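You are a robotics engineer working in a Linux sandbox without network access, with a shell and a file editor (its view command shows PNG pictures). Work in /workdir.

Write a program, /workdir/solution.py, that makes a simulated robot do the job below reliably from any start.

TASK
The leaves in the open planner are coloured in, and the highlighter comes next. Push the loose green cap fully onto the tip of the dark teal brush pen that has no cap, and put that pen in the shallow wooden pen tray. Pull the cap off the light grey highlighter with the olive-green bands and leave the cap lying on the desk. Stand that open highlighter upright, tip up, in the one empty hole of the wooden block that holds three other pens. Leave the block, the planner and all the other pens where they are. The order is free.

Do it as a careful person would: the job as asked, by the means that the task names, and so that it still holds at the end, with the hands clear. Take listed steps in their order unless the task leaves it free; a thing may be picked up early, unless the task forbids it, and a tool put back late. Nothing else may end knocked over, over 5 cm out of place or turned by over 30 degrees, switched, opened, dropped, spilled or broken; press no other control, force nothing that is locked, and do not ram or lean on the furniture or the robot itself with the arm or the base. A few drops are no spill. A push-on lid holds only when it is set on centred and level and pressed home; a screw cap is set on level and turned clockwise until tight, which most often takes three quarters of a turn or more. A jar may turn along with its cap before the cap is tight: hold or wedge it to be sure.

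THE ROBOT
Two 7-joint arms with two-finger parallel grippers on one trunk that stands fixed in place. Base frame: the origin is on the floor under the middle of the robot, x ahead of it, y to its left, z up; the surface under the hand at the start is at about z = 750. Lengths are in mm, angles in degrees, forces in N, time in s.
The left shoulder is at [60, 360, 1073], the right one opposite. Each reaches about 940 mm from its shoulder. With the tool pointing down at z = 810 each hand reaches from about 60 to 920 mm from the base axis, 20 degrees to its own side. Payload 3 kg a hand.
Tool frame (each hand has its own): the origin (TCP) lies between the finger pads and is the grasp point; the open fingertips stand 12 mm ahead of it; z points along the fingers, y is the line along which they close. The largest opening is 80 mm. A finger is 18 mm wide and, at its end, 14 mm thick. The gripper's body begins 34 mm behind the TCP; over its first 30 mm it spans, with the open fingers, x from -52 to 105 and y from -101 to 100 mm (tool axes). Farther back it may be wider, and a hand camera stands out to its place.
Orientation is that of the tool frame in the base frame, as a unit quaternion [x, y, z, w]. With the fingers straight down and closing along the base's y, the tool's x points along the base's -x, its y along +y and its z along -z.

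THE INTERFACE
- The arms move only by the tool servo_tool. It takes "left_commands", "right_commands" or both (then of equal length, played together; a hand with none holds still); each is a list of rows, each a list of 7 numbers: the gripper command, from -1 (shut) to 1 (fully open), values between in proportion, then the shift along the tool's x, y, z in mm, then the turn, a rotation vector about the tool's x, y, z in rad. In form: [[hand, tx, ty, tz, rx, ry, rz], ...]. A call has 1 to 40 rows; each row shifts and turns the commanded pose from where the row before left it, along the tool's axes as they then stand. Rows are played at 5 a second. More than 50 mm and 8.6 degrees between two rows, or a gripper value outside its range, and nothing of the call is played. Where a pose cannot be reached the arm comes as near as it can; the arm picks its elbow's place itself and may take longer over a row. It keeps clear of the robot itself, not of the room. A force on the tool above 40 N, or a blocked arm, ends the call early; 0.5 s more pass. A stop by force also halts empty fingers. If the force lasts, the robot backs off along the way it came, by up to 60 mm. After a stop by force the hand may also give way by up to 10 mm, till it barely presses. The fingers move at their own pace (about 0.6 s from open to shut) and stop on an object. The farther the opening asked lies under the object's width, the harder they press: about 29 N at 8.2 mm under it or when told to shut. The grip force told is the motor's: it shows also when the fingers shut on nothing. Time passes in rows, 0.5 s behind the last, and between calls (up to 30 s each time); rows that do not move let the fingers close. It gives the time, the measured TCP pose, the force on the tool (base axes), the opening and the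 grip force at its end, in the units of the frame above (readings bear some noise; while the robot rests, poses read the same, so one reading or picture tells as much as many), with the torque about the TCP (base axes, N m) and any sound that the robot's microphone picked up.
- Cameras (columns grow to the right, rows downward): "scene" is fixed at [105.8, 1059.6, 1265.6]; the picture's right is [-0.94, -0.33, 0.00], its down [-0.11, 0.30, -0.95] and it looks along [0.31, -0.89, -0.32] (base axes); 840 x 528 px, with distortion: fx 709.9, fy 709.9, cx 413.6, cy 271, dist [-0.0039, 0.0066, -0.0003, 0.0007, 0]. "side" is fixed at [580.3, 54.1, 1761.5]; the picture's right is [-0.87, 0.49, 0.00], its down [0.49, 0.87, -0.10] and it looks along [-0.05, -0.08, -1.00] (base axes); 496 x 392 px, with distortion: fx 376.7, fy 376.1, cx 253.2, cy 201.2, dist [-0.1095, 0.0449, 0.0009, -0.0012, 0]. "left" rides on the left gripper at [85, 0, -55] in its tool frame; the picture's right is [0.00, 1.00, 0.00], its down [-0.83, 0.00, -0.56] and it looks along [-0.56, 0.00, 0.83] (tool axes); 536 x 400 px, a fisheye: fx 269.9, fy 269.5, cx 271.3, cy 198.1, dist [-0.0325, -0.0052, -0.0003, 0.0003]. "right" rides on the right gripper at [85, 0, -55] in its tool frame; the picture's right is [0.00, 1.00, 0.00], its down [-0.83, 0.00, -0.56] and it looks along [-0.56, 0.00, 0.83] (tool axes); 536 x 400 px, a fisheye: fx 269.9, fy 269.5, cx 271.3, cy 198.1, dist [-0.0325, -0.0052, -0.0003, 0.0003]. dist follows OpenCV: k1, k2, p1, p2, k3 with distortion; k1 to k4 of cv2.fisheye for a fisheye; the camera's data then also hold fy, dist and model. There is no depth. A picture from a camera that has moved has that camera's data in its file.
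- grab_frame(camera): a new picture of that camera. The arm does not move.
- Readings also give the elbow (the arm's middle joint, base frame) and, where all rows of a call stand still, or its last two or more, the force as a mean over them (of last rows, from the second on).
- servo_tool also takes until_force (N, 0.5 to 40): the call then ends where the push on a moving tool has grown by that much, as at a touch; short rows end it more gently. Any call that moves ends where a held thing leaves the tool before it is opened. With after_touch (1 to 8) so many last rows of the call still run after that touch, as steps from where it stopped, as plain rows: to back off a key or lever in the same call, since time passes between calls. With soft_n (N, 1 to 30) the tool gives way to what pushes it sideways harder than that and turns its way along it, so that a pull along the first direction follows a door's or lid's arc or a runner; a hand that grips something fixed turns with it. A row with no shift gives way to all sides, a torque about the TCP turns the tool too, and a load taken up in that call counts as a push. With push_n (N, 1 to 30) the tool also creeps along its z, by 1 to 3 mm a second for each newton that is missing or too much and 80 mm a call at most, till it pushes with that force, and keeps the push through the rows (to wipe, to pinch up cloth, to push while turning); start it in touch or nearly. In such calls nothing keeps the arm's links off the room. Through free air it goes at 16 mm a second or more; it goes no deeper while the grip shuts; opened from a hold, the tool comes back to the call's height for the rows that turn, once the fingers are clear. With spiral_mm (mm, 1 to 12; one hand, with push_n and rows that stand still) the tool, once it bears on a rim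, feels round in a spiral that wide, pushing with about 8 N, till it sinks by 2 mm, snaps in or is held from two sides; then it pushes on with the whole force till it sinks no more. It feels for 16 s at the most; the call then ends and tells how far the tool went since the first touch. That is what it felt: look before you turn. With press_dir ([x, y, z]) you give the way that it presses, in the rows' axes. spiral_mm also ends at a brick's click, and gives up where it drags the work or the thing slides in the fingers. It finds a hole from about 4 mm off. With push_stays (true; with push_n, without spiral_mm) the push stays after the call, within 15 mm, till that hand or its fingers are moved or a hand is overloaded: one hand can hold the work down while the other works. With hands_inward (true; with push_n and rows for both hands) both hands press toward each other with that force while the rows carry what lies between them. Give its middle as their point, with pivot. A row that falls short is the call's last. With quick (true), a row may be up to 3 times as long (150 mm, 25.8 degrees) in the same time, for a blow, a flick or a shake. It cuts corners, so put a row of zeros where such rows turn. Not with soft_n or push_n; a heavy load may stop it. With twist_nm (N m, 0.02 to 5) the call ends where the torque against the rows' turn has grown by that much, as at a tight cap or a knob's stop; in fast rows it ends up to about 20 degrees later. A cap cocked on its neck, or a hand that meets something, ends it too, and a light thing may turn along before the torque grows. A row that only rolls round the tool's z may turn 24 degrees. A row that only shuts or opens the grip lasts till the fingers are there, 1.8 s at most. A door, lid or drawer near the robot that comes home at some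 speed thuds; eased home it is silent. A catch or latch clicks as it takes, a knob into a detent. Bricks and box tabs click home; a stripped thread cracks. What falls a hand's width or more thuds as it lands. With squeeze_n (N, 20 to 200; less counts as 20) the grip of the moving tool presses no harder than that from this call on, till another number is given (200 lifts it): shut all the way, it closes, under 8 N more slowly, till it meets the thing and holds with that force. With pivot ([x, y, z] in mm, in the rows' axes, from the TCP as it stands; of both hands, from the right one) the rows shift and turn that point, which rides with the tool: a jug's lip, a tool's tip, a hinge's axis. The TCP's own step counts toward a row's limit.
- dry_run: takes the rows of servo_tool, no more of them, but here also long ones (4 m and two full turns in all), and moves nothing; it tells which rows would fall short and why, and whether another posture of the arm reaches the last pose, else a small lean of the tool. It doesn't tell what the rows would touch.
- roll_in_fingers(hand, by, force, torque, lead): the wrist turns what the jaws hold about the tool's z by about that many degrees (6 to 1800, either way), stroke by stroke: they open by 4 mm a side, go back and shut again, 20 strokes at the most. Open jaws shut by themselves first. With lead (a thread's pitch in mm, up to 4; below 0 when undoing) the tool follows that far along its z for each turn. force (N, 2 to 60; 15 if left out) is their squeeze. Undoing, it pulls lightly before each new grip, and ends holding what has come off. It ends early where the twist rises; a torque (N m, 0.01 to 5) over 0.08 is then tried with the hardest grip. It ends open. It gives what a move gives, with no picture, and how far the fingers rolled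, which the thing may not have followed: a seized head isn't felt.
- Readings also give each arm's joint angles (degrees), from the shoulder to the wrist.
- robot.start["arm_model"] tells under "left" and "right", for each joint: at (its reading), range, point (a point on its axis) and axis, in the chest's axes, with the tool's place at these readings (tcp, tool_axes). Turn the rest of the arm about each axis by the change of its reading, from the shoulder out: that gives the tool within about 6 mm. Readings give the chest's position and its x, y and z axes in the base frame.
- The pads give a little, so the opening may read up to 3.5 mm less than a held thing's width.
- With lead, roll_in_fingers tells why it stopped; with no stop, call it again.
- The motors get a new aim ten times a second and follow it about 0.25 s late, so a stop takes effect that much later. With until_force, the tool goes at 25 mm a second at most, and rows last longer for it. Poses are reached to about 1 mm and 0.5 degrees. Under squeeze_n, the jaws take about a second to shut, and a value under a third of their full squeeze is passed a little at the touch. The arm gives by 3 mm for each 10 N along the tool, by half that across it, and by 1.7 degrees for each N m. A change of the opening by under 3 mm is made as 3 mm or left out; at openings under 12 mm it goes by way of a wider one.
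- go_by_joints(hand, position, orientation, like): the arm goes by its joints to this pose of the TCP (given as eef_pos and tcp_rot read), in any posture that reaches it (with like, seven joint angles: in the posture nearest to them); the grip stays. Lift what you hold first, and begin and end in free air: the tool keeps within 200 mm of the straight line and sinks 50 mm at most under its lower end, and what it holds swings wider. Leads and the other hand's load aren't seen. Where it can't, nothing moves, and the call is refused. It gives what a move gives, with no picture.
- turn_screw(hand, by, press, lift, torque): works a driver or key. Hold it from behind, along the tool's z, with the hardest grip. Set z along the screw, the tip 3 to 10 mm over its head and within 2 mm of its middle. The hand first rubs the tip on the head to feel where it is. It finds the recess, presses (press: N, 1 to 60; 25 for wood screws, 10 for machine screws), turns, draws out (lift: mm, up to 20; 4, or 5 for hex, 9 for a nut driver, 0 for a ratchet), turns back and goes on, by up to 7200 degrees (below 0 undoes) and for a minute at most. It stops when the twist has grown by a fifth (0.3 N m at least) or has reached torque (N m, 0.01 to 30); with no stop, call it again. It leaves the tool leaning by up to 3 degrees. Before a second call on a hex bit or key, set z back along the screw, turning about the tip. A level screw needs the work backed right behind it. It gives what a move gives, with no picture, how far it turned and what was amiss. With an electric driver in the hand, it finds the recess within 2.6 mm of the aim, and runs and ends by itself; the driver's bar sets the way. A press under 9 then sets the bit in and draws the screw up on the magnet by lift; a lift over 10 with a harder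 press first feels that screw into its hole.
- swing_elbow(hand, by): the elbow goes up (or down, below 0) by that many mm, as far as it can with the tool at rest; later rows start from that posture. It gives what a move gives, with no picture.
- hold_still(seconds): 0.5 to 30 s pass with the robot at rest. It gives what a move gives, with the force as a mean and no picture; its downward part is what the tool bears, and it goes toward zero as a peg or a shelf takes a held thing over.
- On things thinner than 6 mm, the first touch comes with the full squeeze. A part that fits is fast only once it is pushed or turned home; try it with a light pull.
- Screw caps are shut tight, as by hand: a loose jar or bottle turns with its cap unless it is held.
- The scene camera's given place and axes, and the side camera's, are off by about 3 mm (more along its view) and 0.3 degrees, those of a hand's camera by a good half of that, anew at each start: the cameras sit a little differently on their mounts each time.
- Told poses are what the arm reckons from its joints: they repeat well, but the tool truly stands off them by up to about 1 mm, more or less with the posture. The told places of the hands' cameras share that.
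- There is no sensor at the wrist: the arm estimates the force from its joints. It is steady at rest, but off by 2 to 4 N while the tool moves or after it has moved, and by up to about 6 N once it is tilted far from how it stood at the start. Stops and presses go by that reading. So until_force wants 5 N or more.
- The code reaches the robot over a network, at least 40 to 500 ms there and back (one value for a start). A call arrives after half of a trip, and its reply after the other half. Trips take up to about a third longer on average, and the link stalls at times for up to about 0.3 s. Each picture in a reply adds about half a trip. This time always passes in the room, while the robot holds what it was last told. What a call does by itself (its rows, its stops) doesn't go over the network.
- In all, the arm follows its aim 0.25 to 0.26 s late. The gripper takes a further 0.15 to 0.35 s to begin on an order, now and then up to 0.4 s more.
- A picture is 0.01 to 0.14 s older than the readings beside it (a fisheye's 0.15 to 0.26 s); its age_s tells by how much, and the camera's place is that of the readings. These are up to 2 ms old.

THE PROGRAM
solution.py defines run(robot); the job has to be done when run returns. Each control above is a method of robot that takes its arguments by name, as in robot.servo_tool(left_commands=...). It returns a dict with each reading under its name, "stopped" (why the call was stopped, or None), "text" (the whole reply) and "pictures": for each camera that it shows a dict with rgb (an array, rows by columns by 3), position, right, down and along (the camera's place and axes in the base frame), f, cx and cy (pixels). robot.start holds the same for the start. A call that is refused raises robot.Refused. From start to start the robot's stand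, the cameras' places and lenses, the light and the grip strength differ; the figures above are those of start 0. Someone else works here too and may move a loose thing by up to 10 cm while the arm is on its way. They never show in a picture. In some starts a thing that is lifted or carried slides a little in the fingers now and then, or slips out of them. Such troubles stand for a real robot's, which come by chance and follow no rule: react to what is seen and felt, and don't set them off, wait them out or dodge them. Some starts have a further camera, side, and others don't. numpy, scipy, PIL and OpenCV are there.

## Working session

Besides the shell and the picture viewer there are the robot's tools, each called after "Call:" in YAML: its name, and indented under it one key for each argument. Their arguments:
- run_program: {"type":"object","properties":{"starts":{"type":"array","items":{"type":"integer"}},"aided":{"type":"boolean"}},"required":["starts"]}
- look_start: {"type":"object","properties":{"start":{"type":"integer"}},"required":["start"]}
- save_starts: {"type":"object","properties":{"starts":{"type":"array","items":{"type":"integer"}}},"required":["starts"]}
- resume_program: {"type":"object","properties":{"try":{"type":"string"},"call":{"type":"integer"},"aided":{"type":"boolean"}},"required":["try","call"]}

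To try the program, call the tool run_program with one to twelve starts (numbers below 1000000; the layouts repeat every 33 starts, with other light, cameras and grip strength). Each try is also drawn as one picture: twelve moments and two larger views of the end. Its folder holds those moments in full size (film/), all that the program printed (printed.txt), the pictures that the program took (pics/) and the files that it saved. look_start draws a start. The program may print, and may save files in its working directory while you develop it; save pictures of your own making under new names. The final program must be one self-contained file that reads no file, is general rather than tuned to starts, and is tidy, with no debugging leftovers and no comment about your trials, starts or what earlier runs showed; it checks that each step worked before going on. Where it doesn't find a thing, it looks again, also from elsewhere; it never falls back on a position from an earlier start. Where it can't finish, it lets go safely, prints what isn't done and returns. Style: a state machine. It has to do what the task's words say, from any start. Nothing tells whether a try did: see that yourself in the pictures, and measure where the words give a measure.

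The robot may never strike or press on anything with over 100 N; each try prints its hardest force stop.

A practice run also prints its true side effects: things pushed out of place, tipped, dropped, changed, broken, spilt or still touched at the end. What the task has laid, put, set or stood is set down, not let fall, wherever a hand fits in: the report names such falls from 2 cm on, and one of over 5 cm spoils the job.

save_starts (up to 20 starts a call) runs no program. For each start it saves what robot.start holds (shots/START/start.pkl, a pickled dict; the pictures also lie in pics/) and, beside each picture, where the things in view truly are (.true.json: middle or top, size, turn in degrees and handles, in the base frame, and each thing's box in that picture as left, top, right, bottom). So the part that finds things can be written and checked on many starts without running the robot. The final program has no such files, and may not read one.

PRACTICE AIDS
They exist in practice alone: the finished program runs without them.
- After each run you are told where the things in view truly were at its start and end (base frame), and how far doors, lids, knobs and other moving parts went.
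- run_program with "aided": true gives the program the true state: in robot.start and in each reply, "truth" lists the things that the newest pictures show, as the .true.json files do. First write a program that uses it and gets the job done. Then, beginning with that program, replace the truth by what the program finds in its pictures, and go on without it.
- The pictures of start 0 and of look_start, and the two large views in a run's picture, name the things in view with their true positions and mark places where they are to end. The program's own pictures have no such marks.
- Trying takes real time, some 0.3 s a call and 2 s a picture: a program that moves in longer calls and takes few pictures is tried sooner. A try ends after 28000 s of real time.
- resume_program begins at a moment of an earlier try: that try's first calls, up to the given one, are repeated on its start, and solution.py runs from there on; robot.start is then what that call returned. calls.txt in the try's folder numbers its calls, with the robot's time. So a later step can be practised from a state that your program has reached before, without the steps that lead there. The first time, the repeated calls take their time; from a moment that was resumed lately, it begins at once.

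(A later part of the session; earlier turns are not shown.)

```bash
cd /workdir && cat src/p0_head.py src/p1_vision.py
```

```text
"""Cap the brush pen and lay it in the tray; uncap the highlighter and stand it in the block.

Lengths are in mm, angles in degrees, forces in N.
"""
from collections import Counter, namedtuple
from functools import partial
from itertools import product

import cv2
import numpy as np
from scipy.optimize import least_squares
from scipy.spatial.transform import Rotation

DESK = 750.0
UP = np.array([0.0, 0.0, 1.0])
SIDES = ("left", "right")


# ---------------------------------------------------------------- geometry

def unit(vector):
    return vector / (np.linalg.norm(vector, axis=-1, keepdims=True) + 1e-9)


def level(azimuth):
    """The level unit vector with this azimuth."""
    return np.array([np.cos(np.radians(azimuth)), np.sin(np.radians(azimuth)), 0.0])


def azimuth_of(vector):
    return np.degrees(np.arctan2(vector[1], vector[0]))


def wrap(angle):
    return (angle + 180.0) % 360.0 - 180.0


def turn(rotation_vector):
    return Rotation.from_rotvec(rotation_vector, degrees=True).as_matrix()


def attitude(heading, pitch=0.0, lean=0.0):
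    """Axes with z down and x at the heading; pitch lifts x, lean rolls about the heading."""
    return Rotation.from_euler("ZXY", [heading, lean, -pitch], degrees=True).as_matrix() * [1, -1, -1]


def angles_of(axes):
    """Heading, pitch and lean: the inverse of attitude()."""
    heading, lean, pitch = Rotation.from_matrix(axes * [1, -1, -1]).as_euler("ZXY", degrees=True)
    return np.array([heading, -pitch, lean])


class Pose:
    """A place and three axes, the columns of a matrix."""

    def __init__(self, place=(0.0, 0.0, 0.0), axes=np.eye(3)):
        self.place = np.array(place, float)
        self.axes = np.array(axes, float)

    def __mul__(self, other):
        return Pose(self.outer(other.place), self.axes @ other.axes)

    def inverse(self):
        return Pose(self.inner(np.zeros(3)), self.axes.T)

    def outer(self, points):
        return np.asarray(points) @ self.axes.T + self.place

    def inner(self, points):
        return (np.asarray(points) - self.place) @ self.axes

    def along(self, distance):
        """The point at this distance along the x axis."""
        return self.place + distance * self.axes[:, 0]

    def shifted(self, shift):
        return Pose(self.place + shift, self.axes)

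    def nudged(self, change):
        """Shifted along and turned about its own axes."""
        return self * Pose(change[:3], turn(change[3:6]))


def is_upright(pose):
    return abs(pose.axes[2, 0]) > 0.8


# ---------------------------------------------------------------- pictures

# The range of each paint in log R/G, log G/B and log brightness against the desk.
PAINTS = {
    "teal": ((-1.0, -0.19), (-0.2, 0.14), (-2.4, -0.05)),
    "green": ((-0.22, -0.07), (0.14, 0.6), (-1.7, 0.1)),
    "brush": ((-0.1, 0.03), (0.0, 0.3), (-1.6, -0.15)),
    "grey": ((-0.09, 0.09), (-0.1, 0.2), (-0.75, 0.3)),
    "band": ((-0.05, 0.11), (0.33, 0.85), (-1.3, 0.3)),
    "slate": ((-0.16, -0.03), (-0.12, 0.08), (-1.1, 0.05)),
    "wood": ((0.13, 0.36), (0.3, 0.8), (-0.7, 0.6)),
    "paper": ((-0.08, 0.05), (-0.12, 0.14), (-0.25, 9.0)),
    "pale": ((0.1, 0.19), (0.21, 0.34), (-0.3, 0.6)),
    "dark": ((-0.04, 1.0), (-1.0, 1.5), (-9.0, -0.55)),
}
PAINT_FADE = np.array([0.08, 0.1, 0.3])
DESK_TINT = np.array([0.21, 0.48])

Hand = namedtuple("Hand", "pose opening load")


def hand_boxes(opening):
    """Boxes in the tool frame that hide what lies behind them: body, pads and finger links."""
    half = opening / 2
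    boxes = [((-32, -100, -100), (26, 100, -36))]
    for low, high in (((-10, half, -11), (10, half + 16, 13)), ((-10, half + 9, -40), (11, half + 29, -5))):
        boxes += [(low, high), ((low[0], -high[1], low[2]), (high[0], -low[1], high[2]))]
    return boxes


class View:
    """A picture from a hand's camera, with a map of how well each pixel matches each paint."""

    def __init__(self, side, picture, camera, hands):
        self.side, self.camera, self.hands = side, camera, hands
        self.focal = np.array([picture["f"], picture["fy"]])
        self.centre = np.array([picture["cx"], picture["cy"]])
        self.bend = np.r_[picture["dist"][3::-1], 1.0]
        self.rgb = cv2.GaussianBlur(np.asarray(picture["rgb"], np.float32), (0, 0), 0.7)
        self.maps = self._paint_maps()

    def _paint_maps(self):
        logs = np.log(self.rgb + 4)
        tone = np.dstack([-np.diff(logs, axis=2), logs.mean(axis=2)])
        glare = self.rgb[..., 0] > 247
        desk = (np.abs(tone[..., :2] - DESK_TINT) < (0.17, 0.25)).all(axis=2) & (tone[..., 2] > 4) & ~glare
        tone -= np.median(tone[desk], axis=0) - np.r_[DESK_TINT, 0] if desk.mean() > 0.02 else (0, 0, 4.8)
        tone[glare, 0] = 0.45 * tone[glare, 1]
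        maps = {}
        for name, ranges in PAINTS.items():
            low, high = np.transpose(ranges)
            maps[name] = np.clip(1 - np.maximum(low - tone, tone - high) / PAINT_FADE, 0, 1).prod(axis=2)
        maps["thing"] = 1 - np.maximum(maps["wood"], maps["paper"])
        slope = sum(cv2.Sobel(logs, -1, k, 1 - k, scale=0.125) ** 2 for k in (0, 1)).mean(axis=2)
        maps["edge"] = slope / (slope + 0.04 ** 2)
        maps["shade"] = np.clip(0.3 + (cv2.GaussianBlur(tone[..., 2], (0, 0), 4) - tone[..., 2]) / 0.2, 0, 1)
        return {name: image.astype(np.float32) for name, image in maps.items()}

    def project(self, points, camera=None):
        rays = (camera or self.camera).inner(points)
        aside = np.hypot(rays[..., :1], rays[..., 1:2]) + 1e-9
        angle = np.arctan2(aside, rays[..., 2:])
        return rays[..., :2] / aside * angle * np.polyval(self.bend, angle ** 2) * self.focal + self.centre

    def paint_at(self, paint, points):
        return sample(self.maps[paint], self.project(points))

    def sees(self, points, through=None):
        """Which points lie in the picture, hidden neither by a hand nor by its load (but for hand `through`)."""
        pixels = self.project(points)
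        seen = ((pixels > 2) & (pixels < np.array(self.rgb.shape[1::-1]) - 3)).all(axis=-1)
        seen &= unit(self.camera.inner(points))[..., 2] > 0.52
        for side, hand in self.hands.items():
            blinds = [(hand.pose, box) for box in hand_boxes(hand.opening)]
            if hand.load and side != through:
                rod = hand.load.shape
                blinds.append((hand.pose * hand.load.pose, ((rod.rear, -7, -5), (rod.front, 7, 5))))
            for frame, (low, high) in blinds:
                eye = frame.inner(self.camera.place)
                rays = frame.inner(points) - eye + 1e-9
                first, second = (low - eye) / rays, (high - eye) / rays
                enter, leave = np.minimum(first, second).max(axis=-1), np.maximum(first, second).min(axis=-1)
                seen &= (enter > leave) | (enter > 1) | (leave < 0)
        return seen

    def pixel_size(self, point):
        return np.linalg.norm(point - self.camera.place) / self.focal[0]


def sample(image, pixels):
    pixels = np.asarray(pixels, np.float32)
    return cv2.remap(image, pixels[..., 0], pixels[..., 1], cv2.INTER_LINEAR)


def grid(xs, ys, z):
    """Points on a level plane, as an array of len(xs) by len(ys)."""
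    return np.stack(np.meshgrid(xs, ys, [z], indexing="ij"), axis=-1)[:, :, 0].astype(float)


# ---------------------------------------------------------------- shapes
#
# A shape gives, in its own frame and for a camera at `eye`,
#   probes: groups of points that show a paint (weight above 0) or don't (below 0),
#   marks:  points on its outline, each with the directions across and along the outline.
# A search over a whole picture starts from its `key`, a point and a paint, with the origin at
# height `rest` over the desk; it goes in steps of `grain` and through `sweep` degrees, and a
# score of `enough` counts as found.

Probe = namedtuple("Probe", "paint weight points")


class Rod:
    """A pen or a cap: a radius and paints along its x axis; a telltale paint sets it apart from look-alikes."""

    rest, grain, sweep, slack = 10.0, 2.0, 360, (4, 3, 6, 0, 4, 3)

    def __init__(self, name, profile, paints, key, enough, girth_slack=0.01, telltale=None):
        self.name, self.profile, self.paints, self.telltale = name, profile, paints, telltale
        self.enough, self.girth_slack = enough, girth_slack
        self.key = next((np.array([key, 0.0, 0.0]), paint) for low, high, paint in paints if low <= key <= high)
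        self.stations, self.radii = np.transpose(profile)
        self.rear, self.front = self.stations[[0, -1]]
        self.length = self.front - self.rear

    def capped(self, name, cap, middle, key):
        """This pen with the middle of a cap at the given station."""
        mouth = middle + cap.rear
        profile = [(s, r) for s, r in self.profile if s <= mouth] + [(s + middle + 0.01, r) for s, r in cap.profile]
        paints = [(low, min(high, mouth), paint) for low, high, paint in self.paints if low < mouth]
        paints += [(low + middle, high + middle, paint) for low, high, paint in cap.paints]
        return Rod(name, profile, paints, key, self.enough, cap.girth_slack)

    def beyond(self, station):
        """The part of this pen between a station and its tip."""
        profile = [(station, self.radius(station))] + [(s, r) for s, r in self.profile if s > station]
        paints = [(max(low, station), high, paint) for low, high, paint in self.paints if high > station]
        return Rod(self.name, profile, paints, self.key[0][0], self.enough)

    def radius(self, station):
        return np.interp(station, self.stations, self.radii)

    def _surface(self, eye, stations, across, extra=0.0):
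        """Points on the side that faces the eye; across runs from -1 to 1 between the outlines."""
        facing = unit(eye * [0, 1, 1])
        sideways = np.cross([1, 0, 0], facing)
        stations = np.asarray(stations, float)[:, None]
        radius = self.radius(stations) + extra
        return np.vstack([stations * [1, 0, 0] + radius * (k * sideways + np.sqrt(1 - k * k) * facing)
                          for k in across])

    def _end(self, eye, outward, beyond=0.0):
        """Where the outline crosses the axis at the rear (outward -1) or the front (1)."""
        stations, rims = np.tile(self.stations, 2), np.r_[self.radii, -self.radii]
        last = np.argmax(outward * np.arctan2(stations - eye[0], np.hypot(*eye[1:]) - rims))
        return np.array([[stations[last] + outward * beyond, 0, 0]]) + rims[last] * unit(eye * [0, 1, 1])

    def probes(self, eye, pixel, lying):
        margin = 0.8 + 1.2 * pixel
        groups = []
        for low, high, paint in self.paints:
            count = int(np.clip((high - low) / 4, 2, 24))
            stations = low + (high - low) * (np.arange(count) + 0.5) / count
            weight = np.sqrt(high - low) * (2.2 if paint == self.telltale else 1)
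            groups.append(Probe(paint, weight, self._surface(eye, stations, (-0.5, 0, 0.5))))
            groups.append(Probe(paint, -0.7 * weight, self._surface(eye, stations, (-1, 1), margin)))
        for outward, paint in ((-1, self.paints[0][2]), (1, self.paints[-1][2])):
            groups.append(Probe(paint, -4.0, np.vstack([self._end(eye, outward, margin + k) for k in (0, 2, 5)])))
        outline = self._surface(eye, np.linspace(self.rear + 1, self.front - 1, 24), (-1, 1))
        groups.append(Probe("edge", 0.5 * credit(groups), outline))
        for outward in (-1, 1) if lying else ():
            beyond = [self._end(eye, outward, margin + k) + [0, y, 0] for k in (1, 4, 8, 13) for y in (-4, 0, 4)]
            groups.append(Probe("thing", -0.3 * credit(groups), np.vstack(beyond)))
        return groups

    def marks(self, eye):
        # Stations at even steps in the picture, and none at a shoulder.
        distance = np.hypot(*eye[1:])
        bearings = np.arctan2([self.rear + 2 - eye[0], self.front - 2 - eye[0]], distance)
        stations = eye[0] + distance * np.tan(np.arange(*bearings, 0.015))
        stations = stations[np.abs(self.radius(stations + 1.5) - self.radius(stations - 1.5)) < 0.75]
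        sides = self._surface(eye, stations, (-1, 1))
        rings = [a[1] for a, b in zip(self.paints, self.paints[1:]) if a[2] != b[2] and a[1] == b[0]]
        crossings = np.vstack(3 * [self._end(eye, -1), self._end(eye, 1)] + [self._surface(eye, rings, (-0.3, 0, 0.3))])
        ahead = self._surface(eye, stations + 1, (-1, 1)) - sides
        sideways = np.cross([1, 0, 0], unit(eye * [0, 1, 1]))
        return (np.vstack([sides, crossings]), np.vstack([unit(sides * [0, 1, 1]), [[1, 0, 0]] * len(crossings)]),
                np.vstack([ahead, [sideways] * len(crossings)]))


def rectangle(half_x, half_y, z, count, middle_x=0.0):
    """Points round a level rectangle, each with the directions out of it and along its side."""
    points, directions = [], []
    for k in np.linspace(-1, 1, count + 2)[1:-1]:
        for sign in (-1, 1):
            points += [(middle_x + sign * half_x, k * half_y, z), (middle_x + k * half_x, sign * half_y, z)]
            directions += [(sign, 0, 0), (0, sign, 0)]
    return np.array(points), np.array(directions, float), np.cross(UP, directions)


class Tray:
    """The shallow pen tray, its x axis along the pens."""

    name, enough, girth_slack = "pen tray", 0.7, 0.0
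    rest, grain, sweep, slack = 0.0, 4.0, 180, (4, 4, 0, 0, 0, 1.5)
    half, wall, floor, top = np.array([104.0, 125.0]), 5.0, 5.0, 16.0
    key = (np.array([99.0, 120.0, 16.0]), "edge")

    def ring(self, outside, count=10):
        return rectangle(*(self.half + outside), self.top, count)

    def probes(self, eye, pixel, lying):
        rim = self.ring(-self.wall / 2)[0]
        return [Probe("edge", 1.0, self.ring(-self.wall)[0]), Probe("shade", 1.0, self.ring(-self.wall - 2)[0]),
                Probe("wood", 0.7, rim), Probe("edge", 0.5, self.ring(0)[0]), Probe("shade", -1.0, rim),
                Probe("edge", -1.0, self.ring(10)[0]), Probe("wood", 0.5, self.ring(22)[0])]

    def marks(self, eye):
        return self.ring(-self.wall, 20)


class Block:
    """The wooden block, its x axis along the row of holes and toward the empty one."""

    name, enough, girth_slack = "wooden block", 0.8, 0.0
    rest, grain, sweep, slack = 0.0, 2.5, 360, (3, 3, 0, 0, 0, 3)
    half, top, depth, pen_top = np.array([56.0, 23.0]), 58.0, 54.0, 140.0
    hole, hole_half, pens = np.array([39.0, 0.0, 58.0]), 7.0, (-39.0, -13.0, 13.0)
    key = (hole, "dark")

    def rim(self, outside, count):
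        return rectangle(self.hole_half + outside, self.hole_half + outside, self.top, count, self.hole[0])

    def probes(self, eye, pixel, lying):
        shafts = np.array([(x, 0, z) for x in self.pens for z in np.linspace(self.top + 8, self.pen_top - 6, 7)])
        beside = np.cross(UP, unit((eye - shafts) * [1, 1, 0]))
        return [Probe("dark", 1.0, self.rim(-3.5, 2)[0]), Probe("dark", 1.0, shafts[:14]),
                Probe("pale", 2.0, self.rim(4.0, 3)[0]), Probe("thing", 1.0, shafts[14:]),
                Probe("teal", -2.0, shafts), Probe("edge", 1.0, self.rim(0, 3)[0]),
                Probe("edge", 1.0, np.vstack([shafts - 5.5 * beside, shafts + 5.5 * beside])),
                Probe("pale", 2.0, rectangle(*(self.half - 5), self.top, 6)[0]),
                Probe("wood", 1.0, rectangle(*(self.half + 12), self.top, 6)[0])]

    def marks(self, eye):
        return [np.vstack(pair) for pair in zip(self.rim(0, 5), rectangle(*self.half, self.top, 3))]

    def solid(self):
        """Points on the block and its pens, to keep the hands away from."""
        pens = [(x, 0, z) for x in self.pens for z in np.linspace(self.top, self.pen_top, 9)]
        return np.vstack([rectangle(*self.half, z, 9)[0] for z in (15, 35, self.top)] + [pens])


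PEN = Rod("brush pen",
          [(-89, 3.9), (-45, 4.95), (0, 5.05), (51, 5.05), (51.1, 4.25), (62, 4.25), (63.5, 4.4), (77.6, 2.6),
           (77.7, 2.45), (84, 1.6), (89.2, 0.35)],
          [(-89, -75, "teal"), (-75, 51, "teal"), (51, 77.6, "teal"), (77.6, 87, "brush")],
          key=0, enough=0.8, telltale="brush")
PEN_CAP = Rod("green cap", [(-24, 6.7), (0, 6.5), (22, 6.1), (23.6, 5.5)],
              [(-24, -7.2, "teal"), (-7.2, 23.6, "green")], key=8, enough=0.8, girth_slack=0.04)
MARKER = Rod("open highlighter",
             [(-62.5, 3.8), (-59.5, 4.9), (-52, 5.35), (37.2, 5.5), (37.3, 4.35), (45, 4.35), (52, 3.65), (55, 3.1),
              (55.1, 2.05), (61.5, 1.4)],
             [(-62.5, 10, "grey"), (10, 15.4, "band"), (15.4, 19.1, "grey"), (19.1, 24.5, "band"),
              (24.5, 28, "grey"), (28, 33.5, "band"), (33.5, 55, "grey"), (55, 61.5, "band")], key=22, enough=0.7)
MARKER_CAP = Rod("highlighter's cap", [(-18, 5.75), (18, 5.55)], [(-18, 10, "slate"), (13.5, 18, "slate")],
                 key=-4, enough=0.7, girth_slack=0.02)
PEN_CAP_SEAT, MARKER_CAP_SEAT = 75.0, 55.4
CAPPED_PEN = PEN.capped("capped brush pen", PEN_CAP, PEN_CAP_SEAT, key=83)
CAPPED_MARKER = MARKER.capped("highlighter", MARKER_CAP, MARKER_CAP_SEAT, key=22)
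TRAY, BLOCK = Tray(), Block()


# ---------------------------------------------------------------- fitting shapes to pictures

# A shape with a guess at its pose (in the base frame, or in the tool frame of `hand`) and the
# slack of that guess: shifts along and turns about the shape's own axes.
Guess = namedtuple("Guess", "shape pose slack hand", defaults=[None])
Edges = namedtuple("Edges", "points outward pixels normals weights")
Sighting = namedtuple("Sighting", "view guess pose edges score outline share", defaults=[0, 0, 0])

CAMERA_SLACK = np.array([1.5, 1.5, 1.5, 0.2, 0.2, 0.2])
SWELL_SLACK = 0.25  # pixels by which blur makes outlines swell or shrink


def carrier(view, guess):
    return view.hands[guess.hand].pose if guess.hand else Pose()


def visible(view, guess, pose, points):
    """A held thing lies midway between the pads, wherever the camera's error seems to put it."""
    if guess.hand:
        pose = Pose(pose.place * [1, 0, 1], pose.axes)
    return view.sees((carrier(view, guess) * pose).outer(points), through=guess.hand)


def credit(groups):
    return sum(max(group.weight, 0) for group in groups) + 1e-6


def visible_probes(view, guess, pose):
    """The probes that the camera can see, and their share of all."""
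    placed = carrier(view, guess) * pose
    eye = placed.inner(view.camera.place)
    lying = not guess.hand and not is_upright(placed)
    groups = guess.shape.probes(eye, view.pixel_size(placed.place), lying)
    seen = np.split(visible(view, guess, pose, np.vstack([group.points for group in groups])),
                    np.cumsum([len(group.points) for group in groups]))
    kept = []
    for (paint, weight, points), mask in zip(groups, seen):
        if guess.hand:  # at a grazing angle a pen only mirrors the desk, and end on it has no sides
            mask = mask & (np.abs(unit(points - eye)[:, 0]) < (0.93 if paint == "edge" else 0.79))
        if mask.any():
            kept.append(Probe(paint, weight * mask.mean(), points[mask]))
    return kept, credit(kept) / credit(groups)


def match(view, groups, pose, changes):
    """For each change of the pose, how well the picture shows the probes: 1 at best."""
    turns = turn(changes[:, 3:6])
    total = np.zeros(len(changes))
    for group in groups:
        points = pose.outer(group.points @ turns.transpose(0, 2, 1) + changes[:, None, :3])
        total += group.weight * view.paint_at(group.paint, points).mean(axis=1)
    return total / credit(groups)


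def settle(view, guess):
    """The pose near the guess that matches the picture best, by ever narrower random sampling."""
    random = np.random.default_rng(0)
    start = carrier(view, guess) * guess.pose
    mean, spread = np.zeros(6), np.eye(6)
    for _ in range(14):
        groups, _ = visible_probes(view, guess, guess.pose.nudged(mean * guess.slack))
        tries = random.multivariate_normal(mean, spread, 400)
        merit = match(view, groups, start, tries * guess.slack) - 0.006 * (tries ** 2).sum(axis=1)
        best = tries[np.argsort(-merit)[:25]]
        mean, spread = best.mean(axis=0), 0.7 * np.cov(best.T) + 0.3 * spread
    return guess.pose.nudged(mean * guess.slack)


def find_edges(view, guess, pose):
    """For each visible mark, the strongest edge near where the pose puts it."""
    placed = carrier(view, guess) * pose
    points, across, along = guess.shape.marks(placed.inner(view.camera.place))
    seen, outward = visible(view, guess, pose, points), across[:, 0] == 0
    pixels, beside, ahead = (view.project(placed.outer(points + step)) for step in (0, across, along))
    tangents = unit(ahead - pixels)
    normals = beside - pixels - ((beside - pixels) * tangents).sum(axis=1, keepdims=True) * tangents
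    # The search goes 5 pixels either way, and at least 3 mm for an end or a ring.
    strides = unit(normals) * np.maximum(0.6 * np.linalg.norm(normals, axis=1) * ~outward, 1)[:, None]
    steps = np.arange(-5.0, 5.1, 0.25)
    colours = sample(view.rgb, pixels[:, None] + steps[:, None] * strides[:, None])
    slope = np.linalg.norm(colours[:, 4:] - colours[:, :-4], axis=2)
    steps = steps[2:-2]
    peak = np.argmax(slope * np.exp(-(steps / 3.0) ** 2 / 2), axis=1)
    near = np.abs(steps - steps[peak, None]) <= 1.5
    strength = (slope * near).max(axis=1)
    crest = np.maximum(slope - 0.6 * strength[:, None], 0) * near + 1e-9
    pixels = pixels + ((crest * steps).sum(axis=1) / crest.sum(axis=1))[:, None] * strides
    return Edges(*(column[seen] for column in (points, outward, pixels, unit(normals), strength / (strength + 15))))


def fuse(sightings, cameras_err=True):
    """The poses that explain the edges of all the sightings at once, one for each shape."""
    guesses = {s.guess.shape: s.guess for s in sightings}
    sides = sorted({s.view.side for s in sightings})
    slack = np.array([np.r_[g.slack, g.shape.girth_slack] for g in guesses.values()]
                     + [np.r_[CAMERA_SLACK * cameras_err, SWELL_SLACK]] * len(sides))

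    def changes_of(x):
        return dict(zip([*guesses, *sides], x.reshape(slack.shape) * slack))

    def misfit(x, softness):
        changes, parts = changes_of(x), [x]
        for view, guess, _, edges, *_ in sightings:
            change, error = changes[guess.shape], changes[view.side]
            pose = carrier(view, guess) * guesses[guess.shape].pose.nudged(change)
            points = pose.outer(edges.points * (1 + change[6] * np.array([0, 1, 1])))
            off = ((view.project(points, view.camera.nudged(error)) - edges.pixels) * edges.normals).sum(axis=1)
            off += error[6] * edges.outward
            parts.append(edges.weights * np.sign(off) * softness * np.sqrt(np.log1p((off / softness) ** 2)) / 0.8)
        return np.concatenate(parts)

    x = np.zeros(slack.size)
    for softness in (6.0, 0.8):
        x = least_squares(misfit, x, args=(softness,), max_nfev=15).x
    return {shape: guess.pose.nudged(changes_of(x)[shape]) for shape, guess in guesses.items()}


def sight(view, guess, search=True):
    """Look for a shape near a guess in one picture; without a search, only its edges are followed."""
    loose = guess._replace(slack=np.hypot(guess.slack, [1.5, 1.5, 1.0, 0, 0.2, 0.2]))
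    pose = settle(view, loose) if search else guess.pose
    for _ in range(2):
        near = loose._replace(pose=pose, slack=np.minimum(loose.slack, 3))
        pose = fuse([Sighting(view, near, pose, find_edges(view, guess, pose))], False)[guess.shape]
    groups, share = visible_probes(view, guess, pose)
    score, outline = (match(view, some, carrier(view, guess) * pose, np.zeros((1, 6)))[0]
                      for some in (groups, [group for group in groups if group.paint == "edge"]))
    return Sighting(view, guess, pose, find_edges(view, guess, pose), score, outline, share)


def shows(sighting):
    """Whether a thing is where it was expected; from close by, glare may wash out its paints but not its outline."""
    return sighting.score + sighting.outline > 0.95


def scan(view, shape, pitch=0.0, count=3):
    """Sightings of a shape anywhere on the desk in a picture; with a pitch of 90 either way it stands on end."""
    stance = Pose((0, 0, shape.length / 2), attitude(0, pitch)) if pitch else Pose()
    key, paint = stance.outer(shape.key[0]), shape.key[1]
    span = np.arange(-400, 400, shape.grain)
    cells = grid(view.camera.place[0] + span, view.camera.place[1] + span, DESK + shape.rest + key[2])
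    seeds = cells[view.paint_at(paint, cells) > 0.4]
    seeds = seeds[view.sees(seeds) & (np.linalg.norm(seeds - view.camera.place, axis=1) < 520)]
    if not len(seeds):
        return []
    seeds = np.random.default_rng(0).permutation(seeds)[:4000]
    eye = stance.inner((250, 0, 300) if pitch else (0, 0, 400))
    groups = [group._replace(points=stance.outer(group.points)) for group in shape.probes(eye, 1.0, not pitch)]
    sieves = [group for group in groups if group.weight > 0][:4]
    reach = max(np.linalg.norm(group.points - key, axis=1).max() for group in groups)
    changes = []
    for heading in np.arange(0, shape.sweep, np.degrees(2 * shape.grain / reach)):
        axes = turn(heading * UP)
        places, merit = seeds - axes @ key, 0.0
        for (paint, _, points), keep in zip(sieves, (1200, 400, 150, 60)):
            merit = merit + view.paint_at(paint, places[:, None] + points[::len(points) // 7 + 1] @ axes.T).mean(axis=1)
            best = np.argsort(-merit)[:keep]
            places, merit = places[best], merit[best]
        changes.append(np.hstack([places, np.tile(heading * UP, (len(places), 1))]))
    changes = np.vstack(changes)
    merit = match(view, groups, Pose(), changes)
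    found = []
    while len(found) < count and merit.max() > 0.3:
        best = changes[np.argmax(merit)]
        found.append(sight(view, Guess(shape, Pose().nudged(best) * stance, shape.slack)))
        same = (np.linalg.norm(changes[:, :2] - best[:2], axis=1) < 20) & (np.abs(wrap(changes[:, 5] - best[5])) < 30)
        merit[same] = 0
    return sorted(found, key=lambda s: -s.score)
```

```bash
cd /workdir && cat src/p2_rig.py
```

```text
# ---------------------------------------------------------------- the arms

SHOULDERS = {"left": np.array([60.0, 360.0, 0.0]), "right": np.array([60.0, -360.0, 0.0])}
INWARD = {"left": 270.0, "right": 90.0}  # the heading of a level hand that points at the other one
OUTWARD = {"left": 1.0, "right": -1.0}  # the sign of y on a hand's own side
RESTS = {"left": (690.0, 100.0), "right": (650.0, -280.0)}
EASY_SPAN, FULL_SPAN = 770.0, 840.0
WIDE, SHUT = 80.0, 0.0
FINGERTIP, FINGER_HALF, WRIST = 12.0, 9.0, 210.0


class Trouble(Exception):
    """A step did not work as it should."""


class Blocked(Trouble):
    """An arm could not follow its rows."""


def other(side):
    return SIDES[side == "left"]


def is_level(pose):
    return pose.axes[2, 2] > -0.5


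def span(side, point):
    """The level distance of a point from a shoulder."""
    return np.linalg.norm((point - SHOULDERS[side])[..., :2], axis=-1)


def easy_heading(side, point):
    """The heading of a hand that points down over this point with its wrist in mid range."""
    return azimuth_of(point - SHOULDERS[side]) + (135.0 if side == "left" else 225.0)


def steering(side, pose):
    """Heading, pitch and lean, the heading counted within the range through which the wrist turns."""
    angles = angles_of(pose.axes)
    middle = INWARD[side] if is_level(pose) else easy_heading(side, pose.place)
    angles[0] = middle + wrap(angles[0] - middle)
    return angles


def can_turn(side, pose):
    return abs(steering(side, pose)[0] - easy_heading(side, pose.place)) < 172


def backed(pose, distance):
    return pose.shifted(-distance * pose.axes[:, 2])


def raised(side, pose):
    """The pose well within reach, at a height where the hand and its load clear all that is on the desk."""
    rise = max(DESK + (260 if is_level(pose) else 190) - pose.place[2], 0)
    wrist = backed(pose, WRIST).place
    beyond = max(span(side, wrist) - EASY_SPAN, 0)
    return pose.shifted(rise * UP - beyond * level(azimuth_of(wrist - SHOULDERS[side])))


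def resting(side, hand_level):
    """Where a hand waits, and tips between pointing down and level: far from the desk's edges."""
    axes = attitude(INWARD[side], 90) if hand_level else attitude(INWARD[side] - 45 * OUTWARD[side])
    return raised(side, Pose((*RESTS[side], DESK), axes))


class Rig:
    """Both arms, what they hold and what the microphone heard."""

    def __init__(self, robot):
        self.robot, self.reading = robot, robot.start
        self.grips = dict.fromkeys(SIDES, WIDE)
        self.loads = dict.fromkeys(SIDES)
        self.dropped, self.sounds = {}, ""
        self.mounts = {}
        for side in SIDES:
            picture = robot.start["pictures"][side]
            camera = Pose(picture["position"], np.transpose([picture[axis] for axis in ("right", "down", "along")]))
            self.mounts[side] = self.pose(side).inverse() * camera

    def pose(self, side):
        return Pose(self.reading[side + "_eef_pos"], Rotation.from_quat(self.reading[side + "_tcp_rot"]).as_matrix())

    def opening(self, side):
        return self.reading[side + "_opening"]

    def load_pose(self, side):
        return self.pose(side) * self.loads[side].pose

    def tool_for(self, side, pose):
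        """The pose of the tool that gives its load this pose."""
        return pose * self.loads[side].pose.inverse()

    def look(self, side):
        picture = self._call(self.robot.grab_frame, camera=side)["pictures"][side]
        hands = {name: Hand(self.pose(name), self.opening(name), self.loads[name]) for name in SIDES}
        return View(side, picture, self.pose(side) * self.mounts[side], hands)

    def _call(self, control, **arguments):
        try:
            reply = control(**arguments)
        except self.robot.Refused as refusal:
            raise Trouble(f"a call was refused: {refusal}") from refusal
        self.sounds += " ".join(line for line in reply["text"].splitlines() if line.startswith("heard"))
        return reply

    def _rows(self, side, path, stride, swing=7.5):
        rows, here = [], self.pose(side)
        for goal in path:
            start, angles = here.place, steering(side, here)
            shift, change = goal.place - start, steering(side, goal) - angles
            count = int(np.ceil(max(np.linalg.norm(shift) / stride, np.linalg.norm(change) / swing, 0.1)))
            for part in np.arange(1, count + 1) / count:
                there = Pose(start + part * shift, attitude(*(angles + part * change)))
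                step, here = here.inverse() * there, there
                rows.append([*step.place, *Rotation.from_matrix(step.axes).as_rotvec()])
        return rows

    def _commands(self, side, rows):
        return {side + "_commands": [[self.grips[side] / 40 - 1, *map(float, row)] for row in rows]}

    def _play(self, rows, still, **options):
        """Play rows and then some that stand still; gives the reason if that ended early."""
        count = max(map(len, rows.values())) + still
        for first in range(0, count, 40):
            commands = {}
            for side, own in rows.items():
                commands.update(self._commands(side, (own + [[0] * 6] * (count - len(own)))[first:first + 40]))
            self.reading = self._call(self.robot.servo_tool, **commands, **options)
            self.check_loads()
            if "out of reach" in self.reading["text"]:
                raise Blocked("an arm cannot go where it was sent")
            if self.reading["stopped"]:
                return self.reading["stopped"]
        return None

    def check_loads(self):
        lost = [side for side in SIDES if self.loads[side] and self.opening(side) < 4]
        for side in lost:
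            self.dropped[self.loads[side].shape] = self.load_pose(side)
            self.loads[side] = None
        if lost:
            raise Trouble(f"the {lost[0]} hand has lost its load")

    def move(self, paths, stride=35.0):
        """Lead one hand or both straight from each pose of its path to the next."""
        stopped = self._play({side: self._rows(side, path, stride) for side, path in paths.items()}, still=2)
        if stopped:
            raise Trouble(stopped)

    def shift(self, side, shift, stride=15.0):
        self.move({side: [self.pose(side).shifted(shift)]}, stride)

    def touch(self, side, goal, force=5.0, stride=1.0):
        """Creep toward a pose; true if the hand or its load met something on the way."""
        return bool(self._play({side: self._rows(side, [goal], stride)}, still=0, until_force=force))

    def jaws(self, side, opening):
        self.grips[side] = opening
        if self._play({side: []}, still=4):
            self._play({side: []}, still=4)

    def release(self, side):
        self.loads[side] = None
        self.jaws(side, min(self.opening(side) + 13, WIDE))

    def route(self, side, goal):
        here = self.pose(side)
        tipping = [resting(side, is_level(pose)) for pose in (here, goal)] if is_level(here) != is_level(goal) else []
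        return [raised(side, here), *tipping, raised(side, goal), goal]

    def travel(self, goals):
        """Take the hands up, across and down to their goals; a hand that has none makes way first."""
        if self.pose("left").place[1] - self.pose("right").place[1] < 220:
            self.part()
        routes = {side: self.route(side, goal) for side, goal in goals.items()}
        for side in SIDES:
            if side not in goals:
                self.make_way(side, routes[other(side)])
        self.move(routes)

    def make_way(self, side, poses, gap=330.0):
        """Take a hand up and to its rest, or so much farther out that it keeps this gap from the poses."""
        here, outward = self.pose(side), OUTWARD[side]
        out = max(outward * RESTS[side][1], *(outward * pose.place[1] + gap for pose in poses))
        goal = resting(side, is_level(here) and out < 440)
        goal.place[1] = outward * out
        if outward * here.place[1] < out - 25 or here.place[2] < goal.place[2] - 25:
            self.move({side: self.route(side, goal)})

    def part(self):
        """Take the hands apart, the higher one first; one that is held up steps out and tries again."""
        for side in sorted(SIDES, key=lambda side: -self.pose(side).place[2]):
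            try:
                self.make_way(side, [self.pose(other(side))], gap=150)
            except Blocked:
                self.shift(side, (0, 60 * OUTWARD[side], 40))
                self.make_way(side, [self.pose(other(side))], gap=150)

    def reaches(self, side, goal):
        """Whether a hand can come to a pose along its fingers, with a little reach to spare."""
        goal = goal.shifted(6 * level(azimuth_of(goal.place - SHOULDERS[side])))
        rows = self._rows(side, self.route(side, backed(goal, 60)) + [goal], stride=200, swing=30)
        return "would fall short" not in self._call(self.robot.dry_run, **self._commands(side, rows))["text"]
```

```bash
cd /workdir && sed -n 1,340p src/p3_job.py
```

```text
# ---------------------------------------------------------------- room to work in

WORKPLACE = np.array([640.0, -250.0, DESK])  # where the two hands, held level, meet with ease


def bare(view, points):
    return np.maximum(view.paint_at("wood", points), view.paint_at("pale", points)) > 0.4


class DeskMap:
    """Which patches round the workplace were bare when they were last seen."""

    grain, elbow_room = 3.0, 30.0

    def __init__(self):
        steps = np.arange(-300, 300, self.grain)
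        self.cells = grid(WORKPLACE[0] + steps, WORKPLACE[1] + steps, DESK)
        self.bare = np.zeros(self.cells.shape[:2], np.uint8)

    def update(self, view):
        seen = view.sees(self.cells) & (np.linalg.norm(self.cells - view.camera.place, axis=-1) < 420)
        self.bare[seen] = bare(view, self.cells)[seen]

    def spot(self, length, cost, tray):
        """The middle and the direction of a bare strip that long, off the tray and where the cost is least."""
        free = np.pad(cv2.medianBlur(self.bare, 3)[1:-1, 1:-1], 1)
        if tray:
            free[(np.abs(tray.inner(self.cells)[..., :2]) < TRAY.half).all(axis=-1)] = 0
        room = self.grain * cv2.distanceTransform(free, cv2.DIST_L2, 5)
        reach = int(length / 2 / self.grain)
        choices = []
        for heading in (180, 160, 140, 120, 100):
            end = np.rint(reach * level(heading)[1::-1]).astype(int)
            strip = cv2.line(np.zeros((2 * reach + 1,) * 2, np.uint8), reach - end, reach + end, 1)
            total = cost + 20 * np.maximum(self.elbow_room - cv2.erode(room, strip), 0)
            choices.append((total.min(), Pose(self.cells.reshape(-1, 3)[total.argmin()], attitude(heading))))
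        return min(choices, key=lambda choice: choice[0])[1]


def free_lane(views, tray):
    """A line in the tray along the widest bare strip of its floor, as far askew as that allows: it is longer so."""
    half_x, half_y = TRAY.half - TRAY.wall
    across = np.arange(-half_y + 2, half_y, 2.0)
    cells = tray.outer(grid(np.linspace(-0.8, 0.8, 17) * half_x, across, TRAY.floor))
    seen = sum(view.sees(cells).sum(axis=0) for view in views)
    clear = sum((view.sees(cells) & bare(view, cells)).sum(axis=0) for view in views)
    taken = np.r_[-half_y, across[clear <= 0.5 * seen], half_y]
    widest = np.argmax(np.diff(taken))
    low, high = taken[widest:widest + 2]
    return Pose((0, (low + high) / 2, TRAY.floor), attitude(np.clip((high - low - 48) / 3.3, 0, 16)))


def lies_in_tray(sighting, tray):
    """Whether both ends of a pen show between the tray's walls."""
    view, shape, pen = sighting.view, sighting.guess.shape, sighting.pose
    tray = sight(view, Guess(TRAY, tray, TRAY.slack)).pose
    ray = pen.place - view.camera.place
    pen = pen.shifted(ray * (tray.place[2] + TRAY.floor + shape.radii.max() - pen.place[2]) / ray[2])
    return (np.abs(tray.inner([pen.along(shape.rear), pen.along(shape.front)])[:, :2]) < TRAY.half - TRAY.wall).all()


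def clears(tool, block):
    """Whether a hand can come to this pose along its fingers without meeting the block or its pens."""
    x, y, z = tool.inner(block.outer(BLOCK.solid())).T
    fingers = (np.abs(x) < 16) & (np.abs(y) < 45) & (z < 18)
    palm = (np.abs(x) < 44) & (np.abs(y) < 112) & (z < -22)
    camera = (x > -70) & (x < 120) & (np.abs(y) < np.where(z < -85, 65, 35)) & (z < -22)
    return not (fingers | palm | camera).any()


# ---------------------------------------------------------------- the job

# Which hand takes a thing, at which station, and between which stations the hold is fit for fine work.
Hold = namedtuple("Hold", "side station least most")
HOLDS = {
    PEN: Hold("right", 34, 22, 40),
    CAPPED_PEN: Hold("right", 34, 15, 42),
    PEN_CAP: Hold("left", 5, -6, 16),
    CAPPED_MARKER: Hold("left", 18, 6, 32),
    MARKER: Hold("left", 18, 6, 42),
    MARKER_CAP: Hold("right", 0, -15, 15),
}
CAPS = (PEN_CAP, MARKER_CAP)  # short enough to be pinched end to end, and to come to rest on end
# A way to take a thing: where and how the hand is set relative to it, what the jaws close on, and how handy it is.
Grasp = namedtuple("Grasp", "station yaw tilt lean aside width cost")
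HELD_SLACK = (3, 0.8, 1.5, 0, 3, 0.5)
END_ON = -33.0  # the slope at which a load points at the hand's camera
CAMERA_DIP = 15.0  # how far a hand may tilt toward its camera with the fingertips on the desk
HELD_ENOUGH, HELD_SURE = 0.5, 0.8  # scores for a thing in a hand, where shade dulls its paints
FACING = turn((180, 0, 0))  # from the axes of one level hand to those of the other
SKEW = 30.0  # hands that are this far from facing each other see with both cameras what one alone cannot
SKEWED = turn((180 + SKEW, 0, 0))

# A step's state, what it needs in the hands, whether it is fine work, and what it needs on the desk.
Step = namedtuple("Step", "aim state loads fine fixtures")
STEPS = (
    Step("set the green cap on the brush pen", "mate", (PEN, PEN_CAP), True, ()),
    Step("push the green cap home", "press", (CAPPED_PEN,), True, ()),
    Step("lay the brush pen in the tray", "stow", (CAPPED_PEN,), False, (TRAY,)),
    Step("pull the cap off the highlighter", "uncap", (CAPPED_MARKER,), True, ()),
    Step("lay the highlighter's cap on the desk", "lay_cap", (MARKER_CAP,), False, ()),
    Step("stand the highlighter in the block", "stand", (MARKER,), True, (BLOCK,)),
    Step("take the hands clear", "withdraw", (), False, ()),
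)
PATIENCE = 14  # troubles after which a step is given up

# Viewpoints of the left hand, which the right one mirrors: x, y, height over the desk and pitch.
VIEWPOINTS = (((540, 185, 250, 22), (720, 150, 220, 12)),
              ((450, 125, 220, 20), (600, 330, 230, 15), (740, 300, 200, 5), (660, 125, 210, 15)),
              ((450, 380, 240, 15), (560, 240, 240, 30), (730, 125, 200, -15), (700, 420, 210, 0)))


def held(shape, side, pose):
    return Guess(shape, pose, HELD_SLACK, side)


def above_desk(shape, sighting):
    """The pose of a sighting, moved along the line of sight if it lies lower than the desk allows."""
    ray = sighting.pose.place - sighting.view.camera.place
    return sighting.pose.shifted(ray * max(DESK + shape.radius(0) - sighting.pose.place[2], 0) / ray[2])


def lying(pose):
    """Where a thing would lie that fell from this pose."""
    return Pose((*pose.place[:2], DESK + Rod.rest), turn(azimuth_of(pose.axes[:, 0]) * UP))


def slope_of(load):
    """The angle by which the load's end on the camera's side points away from the palm."""
    x, _, z = load.pose.axes[:, 0]
    return np.degrees(np.arcsin(z * np.sign(x)))


def pivoted(load, slope):
    """The load turned between the pads to this slope."""
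    pads = Pose((0, 0, 7))
    return load._replace(pose=pads * Pose(axes=turn((0, slope_of(load) - slope, 0))) * pads.inverse() * load.pose)


def is_handy(load, fine=True):
    hold, station = HOLDS[load.shape], load.pose.inner(np.zeros(3))[0]
    square = load.pose.axes[0, 0] > 0.9 and -10 < slope_of(load) < 8
    return load.hand == hold.side and (not fine or square and hold.least <= station <= hold.most)


def is_end_to_end(pose):
    return abs(pose.axes[1, 0]) > 0.7


def in_fingers(tool, pose):
    """The pose that a pen or a cap has in the tool frame once the pads have squared it up."""
    pose = tool.inverse() * pose
    direction = unit(pose.axes[:, 0] * [1, is_end_to_end(pose), 1])
    across = unit(np.cross([0, 0, 1], direction))
    return Pose(pose.place * [1, 0, 1], np.transpose([direction, across, np.cross(direction, across)]))


def grasps(shape, pose):
    """The ways to take a thing: across it at several stations, and a cap also end to end or from the top."""
    if is_upright(pose):
        top = np.sign(pose.axes[2, 0]) * (shape.length / 2 - 8)
        return [Grasp(top, yaw, -CAMERA_DIP, 0, 0, 2 * shape.radius(top), 0) for yaw in range(0, 360, 30)]
    hold = HOLDS[shape]
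    stations = {part * shape.rear: 4.5 + 2 * part for part in (0.1, 0.3, 0.5, 0.7, 0.85)}
    stations.update({hold.least + 4: 1, hold.most - 4: 1, hold.station: 0})
    slants = [(tilt, 0) for tilt in (-CAMERA_DIP, -8, 0, 8, 18, 30)] + [(0, lean) for lean in (-9, -6, -3, 3, 6, 9)]
    ways = [Grasp(station, yaw, tilt, lean, 0, 2 * shape.radius(station),
                  stations[station] + yaw / 45 + abs(tilt) / 6 + lean ** 2 / 12)
            for station, yaw, (tilt, lean) in product(stations, (0, 180), slants)]
    if shape in CAPS:
        ways += [Grasp(0, yaw + skew, tilt, 0, aside, shape.length, 7 + (abs(skew) / 10 + abs(aside) / 4) ** 2 + tilt / 6)
                 for yaw, skew, aside, tilt in product((90, 270), range(-24, 25, 8), range(-6, 7, 3), (0, 15))]
    return ways


def grasp_tool(shape, pose, way):
    """The tool's pose for a grasp, with the fingertips on the ground if the thing lies."""
    direction = level(0) if is_upright(pose) else pose.axes[:, 0]
    along = attitude(azimuth_of(direction), np.degrees(np.arcsin(direction[2])))
    axes = along @ turn((0, 0, way.yaw)) @ turn((way.lean, way.tilt, 0))
    corner = np.abs(along[:, 2] @ axes) @ (FINGER_HALF, 19, FINGERTIP)
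    place = pose.along(way.station) + (shape.radius(way.station) - corner) * along[:, 2]
    return Pose(place + way.aside * axes[:, 0], axes)


def crowding(view, tool, width, tray):
    """The cost of what is in the way of the fingers: other things in the picture, and the tray's walls."""
    aside = width / 2 + np.linspace(3, 21, 10)
    feet = tool.outer(grid(np.linspace(-1, 1, 9) * (FINGER_HALF + 2), np.r_[-aside, aside], FINGERTIP - 6))
    cost = 30 * view.paint_at("thing", feet).mean()
    if tray:
        outside = (np.abs(tray.inner(feet)[..., :2]) - TRAY.half).max(axis=-1)
        on_wall = (-TRAY.wall < outside) & (outside < 0)
        cost += 15 * on_wall.any() + 50 * on_wall.mean()
    return cost


class Job:
    """The state machine: each state does one thing, checks it and gives the next state."""

    def __init__(self, robot):
        self.rig, self.desk = Rig(robot), DeskMap()
        # The things that are in no hand, each with its pose, or None while that is not known.
        self.places = dict.fromkeys((PEN, PEN_CAP, CAPPED_MARKER, TRAY, BLOCK))
        self.first_views, self.surveys = [], 0
        self.step, self.done, self.too_far = None, set(), set()
        self.troubles, self.misses, self.bad_grasps = Counter(), Counter(), Counter()

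    def run(self):
        state = self.choose
        while state:
            try:
                state = state()
            except Trouble as trouble:
                print(f"Trouble while trying to {self.step.aim}: {trouble}")
                self.troubles[self.step.state] += 1
                state = self.recover if self.is_open(STEPS[-1]) else None
        for step in STEPS:
            if step.state not in self.done:
                print("Not done:", step.aim)

    # ---- what to do next

    def is_open(self, step):
        there = [*self.places, *(load.shape for load in self.rig.loads.values() if load)]
        return (step.state not in self.done and self.troubles[step.state] < PATIENCE
                and all(shape in there for shape in step.loads))

    def choose(self):
        steps = [step for step in STEPS if self.is_open(step)]
        if not steps:
            return None
        step = self.step = steps[0]
        for side, load in self.rig.loads.items():
            if load and (not any(load.shape in later.loads for later in steps)
                         or load.shape in step.loads and not is_handy(load, step.fine)):
                return partial(self.put_down, side)
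        for shape in step.fixtures + tuple(sorted(step.loads, key=lambda s: self.taker(s) == HOLDS[s].side)):
            if shape in self.places and not self.places[shape]:
                return partial(self.survey, shape)
            if shape in self.places and shape in step.loads:
                side = self.taker(shape)
                return partial(self.put_down, side) if self.rig.loads[side] else partial(self.fetch, shape, side)
        return getattr(self, step.state)

    def taker(self, shape):
        """The hand that is to pick a thing up: the usual one, unless it lies too far from that."""
        usual, pose = HOLDS[shape].side, self.places.get(shape)
        far = bool(pose) and span(usual, pose.place) > max(FULL_SPAN, span(other(usual), pose.place))
        return other(usual) if far != (shape in self.too_far) else usual

    def complete(self):
        self.done.add(self.step.state)
        return self.choose

    def recover(self):
        """Note what has fallen, open the empty hands and take both out of the way."""
        rig = self.rig
        self.places.update({shape: lying(pose) for shape, pose in rig.dropped.items()})
        rig.dropped.clear()
        for side in SIDES:
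            if not rig.loads[side] and rig.grips[side] == SHUT:
                rig.release(side)
        rig.part()
        return self.choose

    # ---- finding things

    def best_sighting(self, views, shape):
        """The best sighting of a thing on the desk, at its known place or anywhere else; None if there is none."""
        enough = shape.enough - 0.03 * min(self.misses[shape], 3)
        pitches = (0, 90, -90) if shape in CAPS and self.misses[shape] else (0,)
        found = [(s.score * s.share, s) for view in views for pitch in pitches for s in scan(view, shape, pitch)]
        found = [(merit, s) for merit, s in found if merit > enough and not self.is_other(s)]
        if self.places[shape]:
            known = [sight(view, Guess(shape, self.places[shape], shape.slack)) for view in views]
            found += [(s.score + 0.02, s) for s in known if s.score > enough - 0.08 and s.share > 0.4]
        return max(found, key=lambda pair: pair[0], default=(0, None))[1]

    def is_other(self, sighting):
        """What the job has made is not to be mistaken for a look-alike that lay there from the start."""
        guess = sighting.guess._replace(pose=sighting.pose)
        return guess.shape in (CAPPED_PEN, MARKER, MARKER_CAP) and any(
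            s.share > 0.5 and s.score > sighting.score - 0.2 for s in (sight(view, guess) for view in self.first_views))

    def find(self, view, shape):
        sighting = self.best_sighting([view], shape)
        self.places[shape] = sighting and sighting.pose
        if not sighting:
            self.misses[shape] += 1
            raise Trouble(f"the {shape.name} is not where it was")
        return sighting

    def overlook(self, side, point, heading, ahead=-20.0):
        """A picture from above a point, the wrist as near that heading as it turns with ease."""
        easy = easy_heading(side, point)
        heading = easy + np.clip(wrap(heading - easy), -150, 150)
        pose = Pose(point + ahead * level(heading), attitude(heading, 12))
        self.rig.travel({side: raised(side, pose)})
        view = self.rig.look(side)
        self.desk.update(view)
        return view

    def survey(self, wanted):
        """Look the desk over for all that is missing, each time from other viewpoints."""
        rig, views = self.rig, []
        for x, y, height, pitch in VIEWPOINTS[self.surveys % len(VIEWPOINTS)]:
            rig.travel({side: Pose((x, np.copysign(y, SHOULDERS[side][1]), DESK + height), attitude(180, pitch))
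                        for side in SIDES})
            views += [rig.look(side) for side in SIDES]
        self.surveys += 1
        self.first_views = self.first_views or views
        for view in views:
            self.desk.update(view)
        for shape in [shape for shape, pose in self.places.items() if not pose]:
            sighting = self.best_sighting(views, shape)
            self.places[shape] = sighting and sighting.pose
            self.misses[shape] += not sighting
        if not self.places[wanted]:
            raise Trouble(f"the {wanted.name} is nowhere to be seen")
        return self.choose

    def spot(self, length=0.0, sides=()):
        """Bare desk near the workplace: for these hands to reach down to or, with none named, for both held level."""
        cells, block = self.desk.cells, self.places[BLOCK]
        excess = [span(side, cells) - EASY_SPAN for side in sides]
        if block:  # the wrist of a level hand stands far out behind it
            excess.append((220 if sides else 420) - np.linalg.norm(cells - block.place, axis=-1))
        cost = np.linalg.norm(cells - WORKPLACE, axis=-1) + 20 * np.maximum(excess, 0).sum(axis=0)
        return self.desk.spot(length, cost, self.places[TRAY])

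    def sight_load(self, view, load):
        """A sighting of a held thing, which may have slid in the fingers; None if it does not show."""
        found = [s for s in [sight(view, load)] if s.share > 0.05]
        if not found or found[0].score < HELD_SURE:
            loose = load._replace(slack=load.slack * np.array([4, 1, 1, 1, 2, 1]))
            found += [s for s in (sight(view, pivoted(loose, slope)) for slope in (-15, 0, 15)) if s.share > 0.15]
        found = [s for s in found if s.score > HELD_ENOUGH]
```

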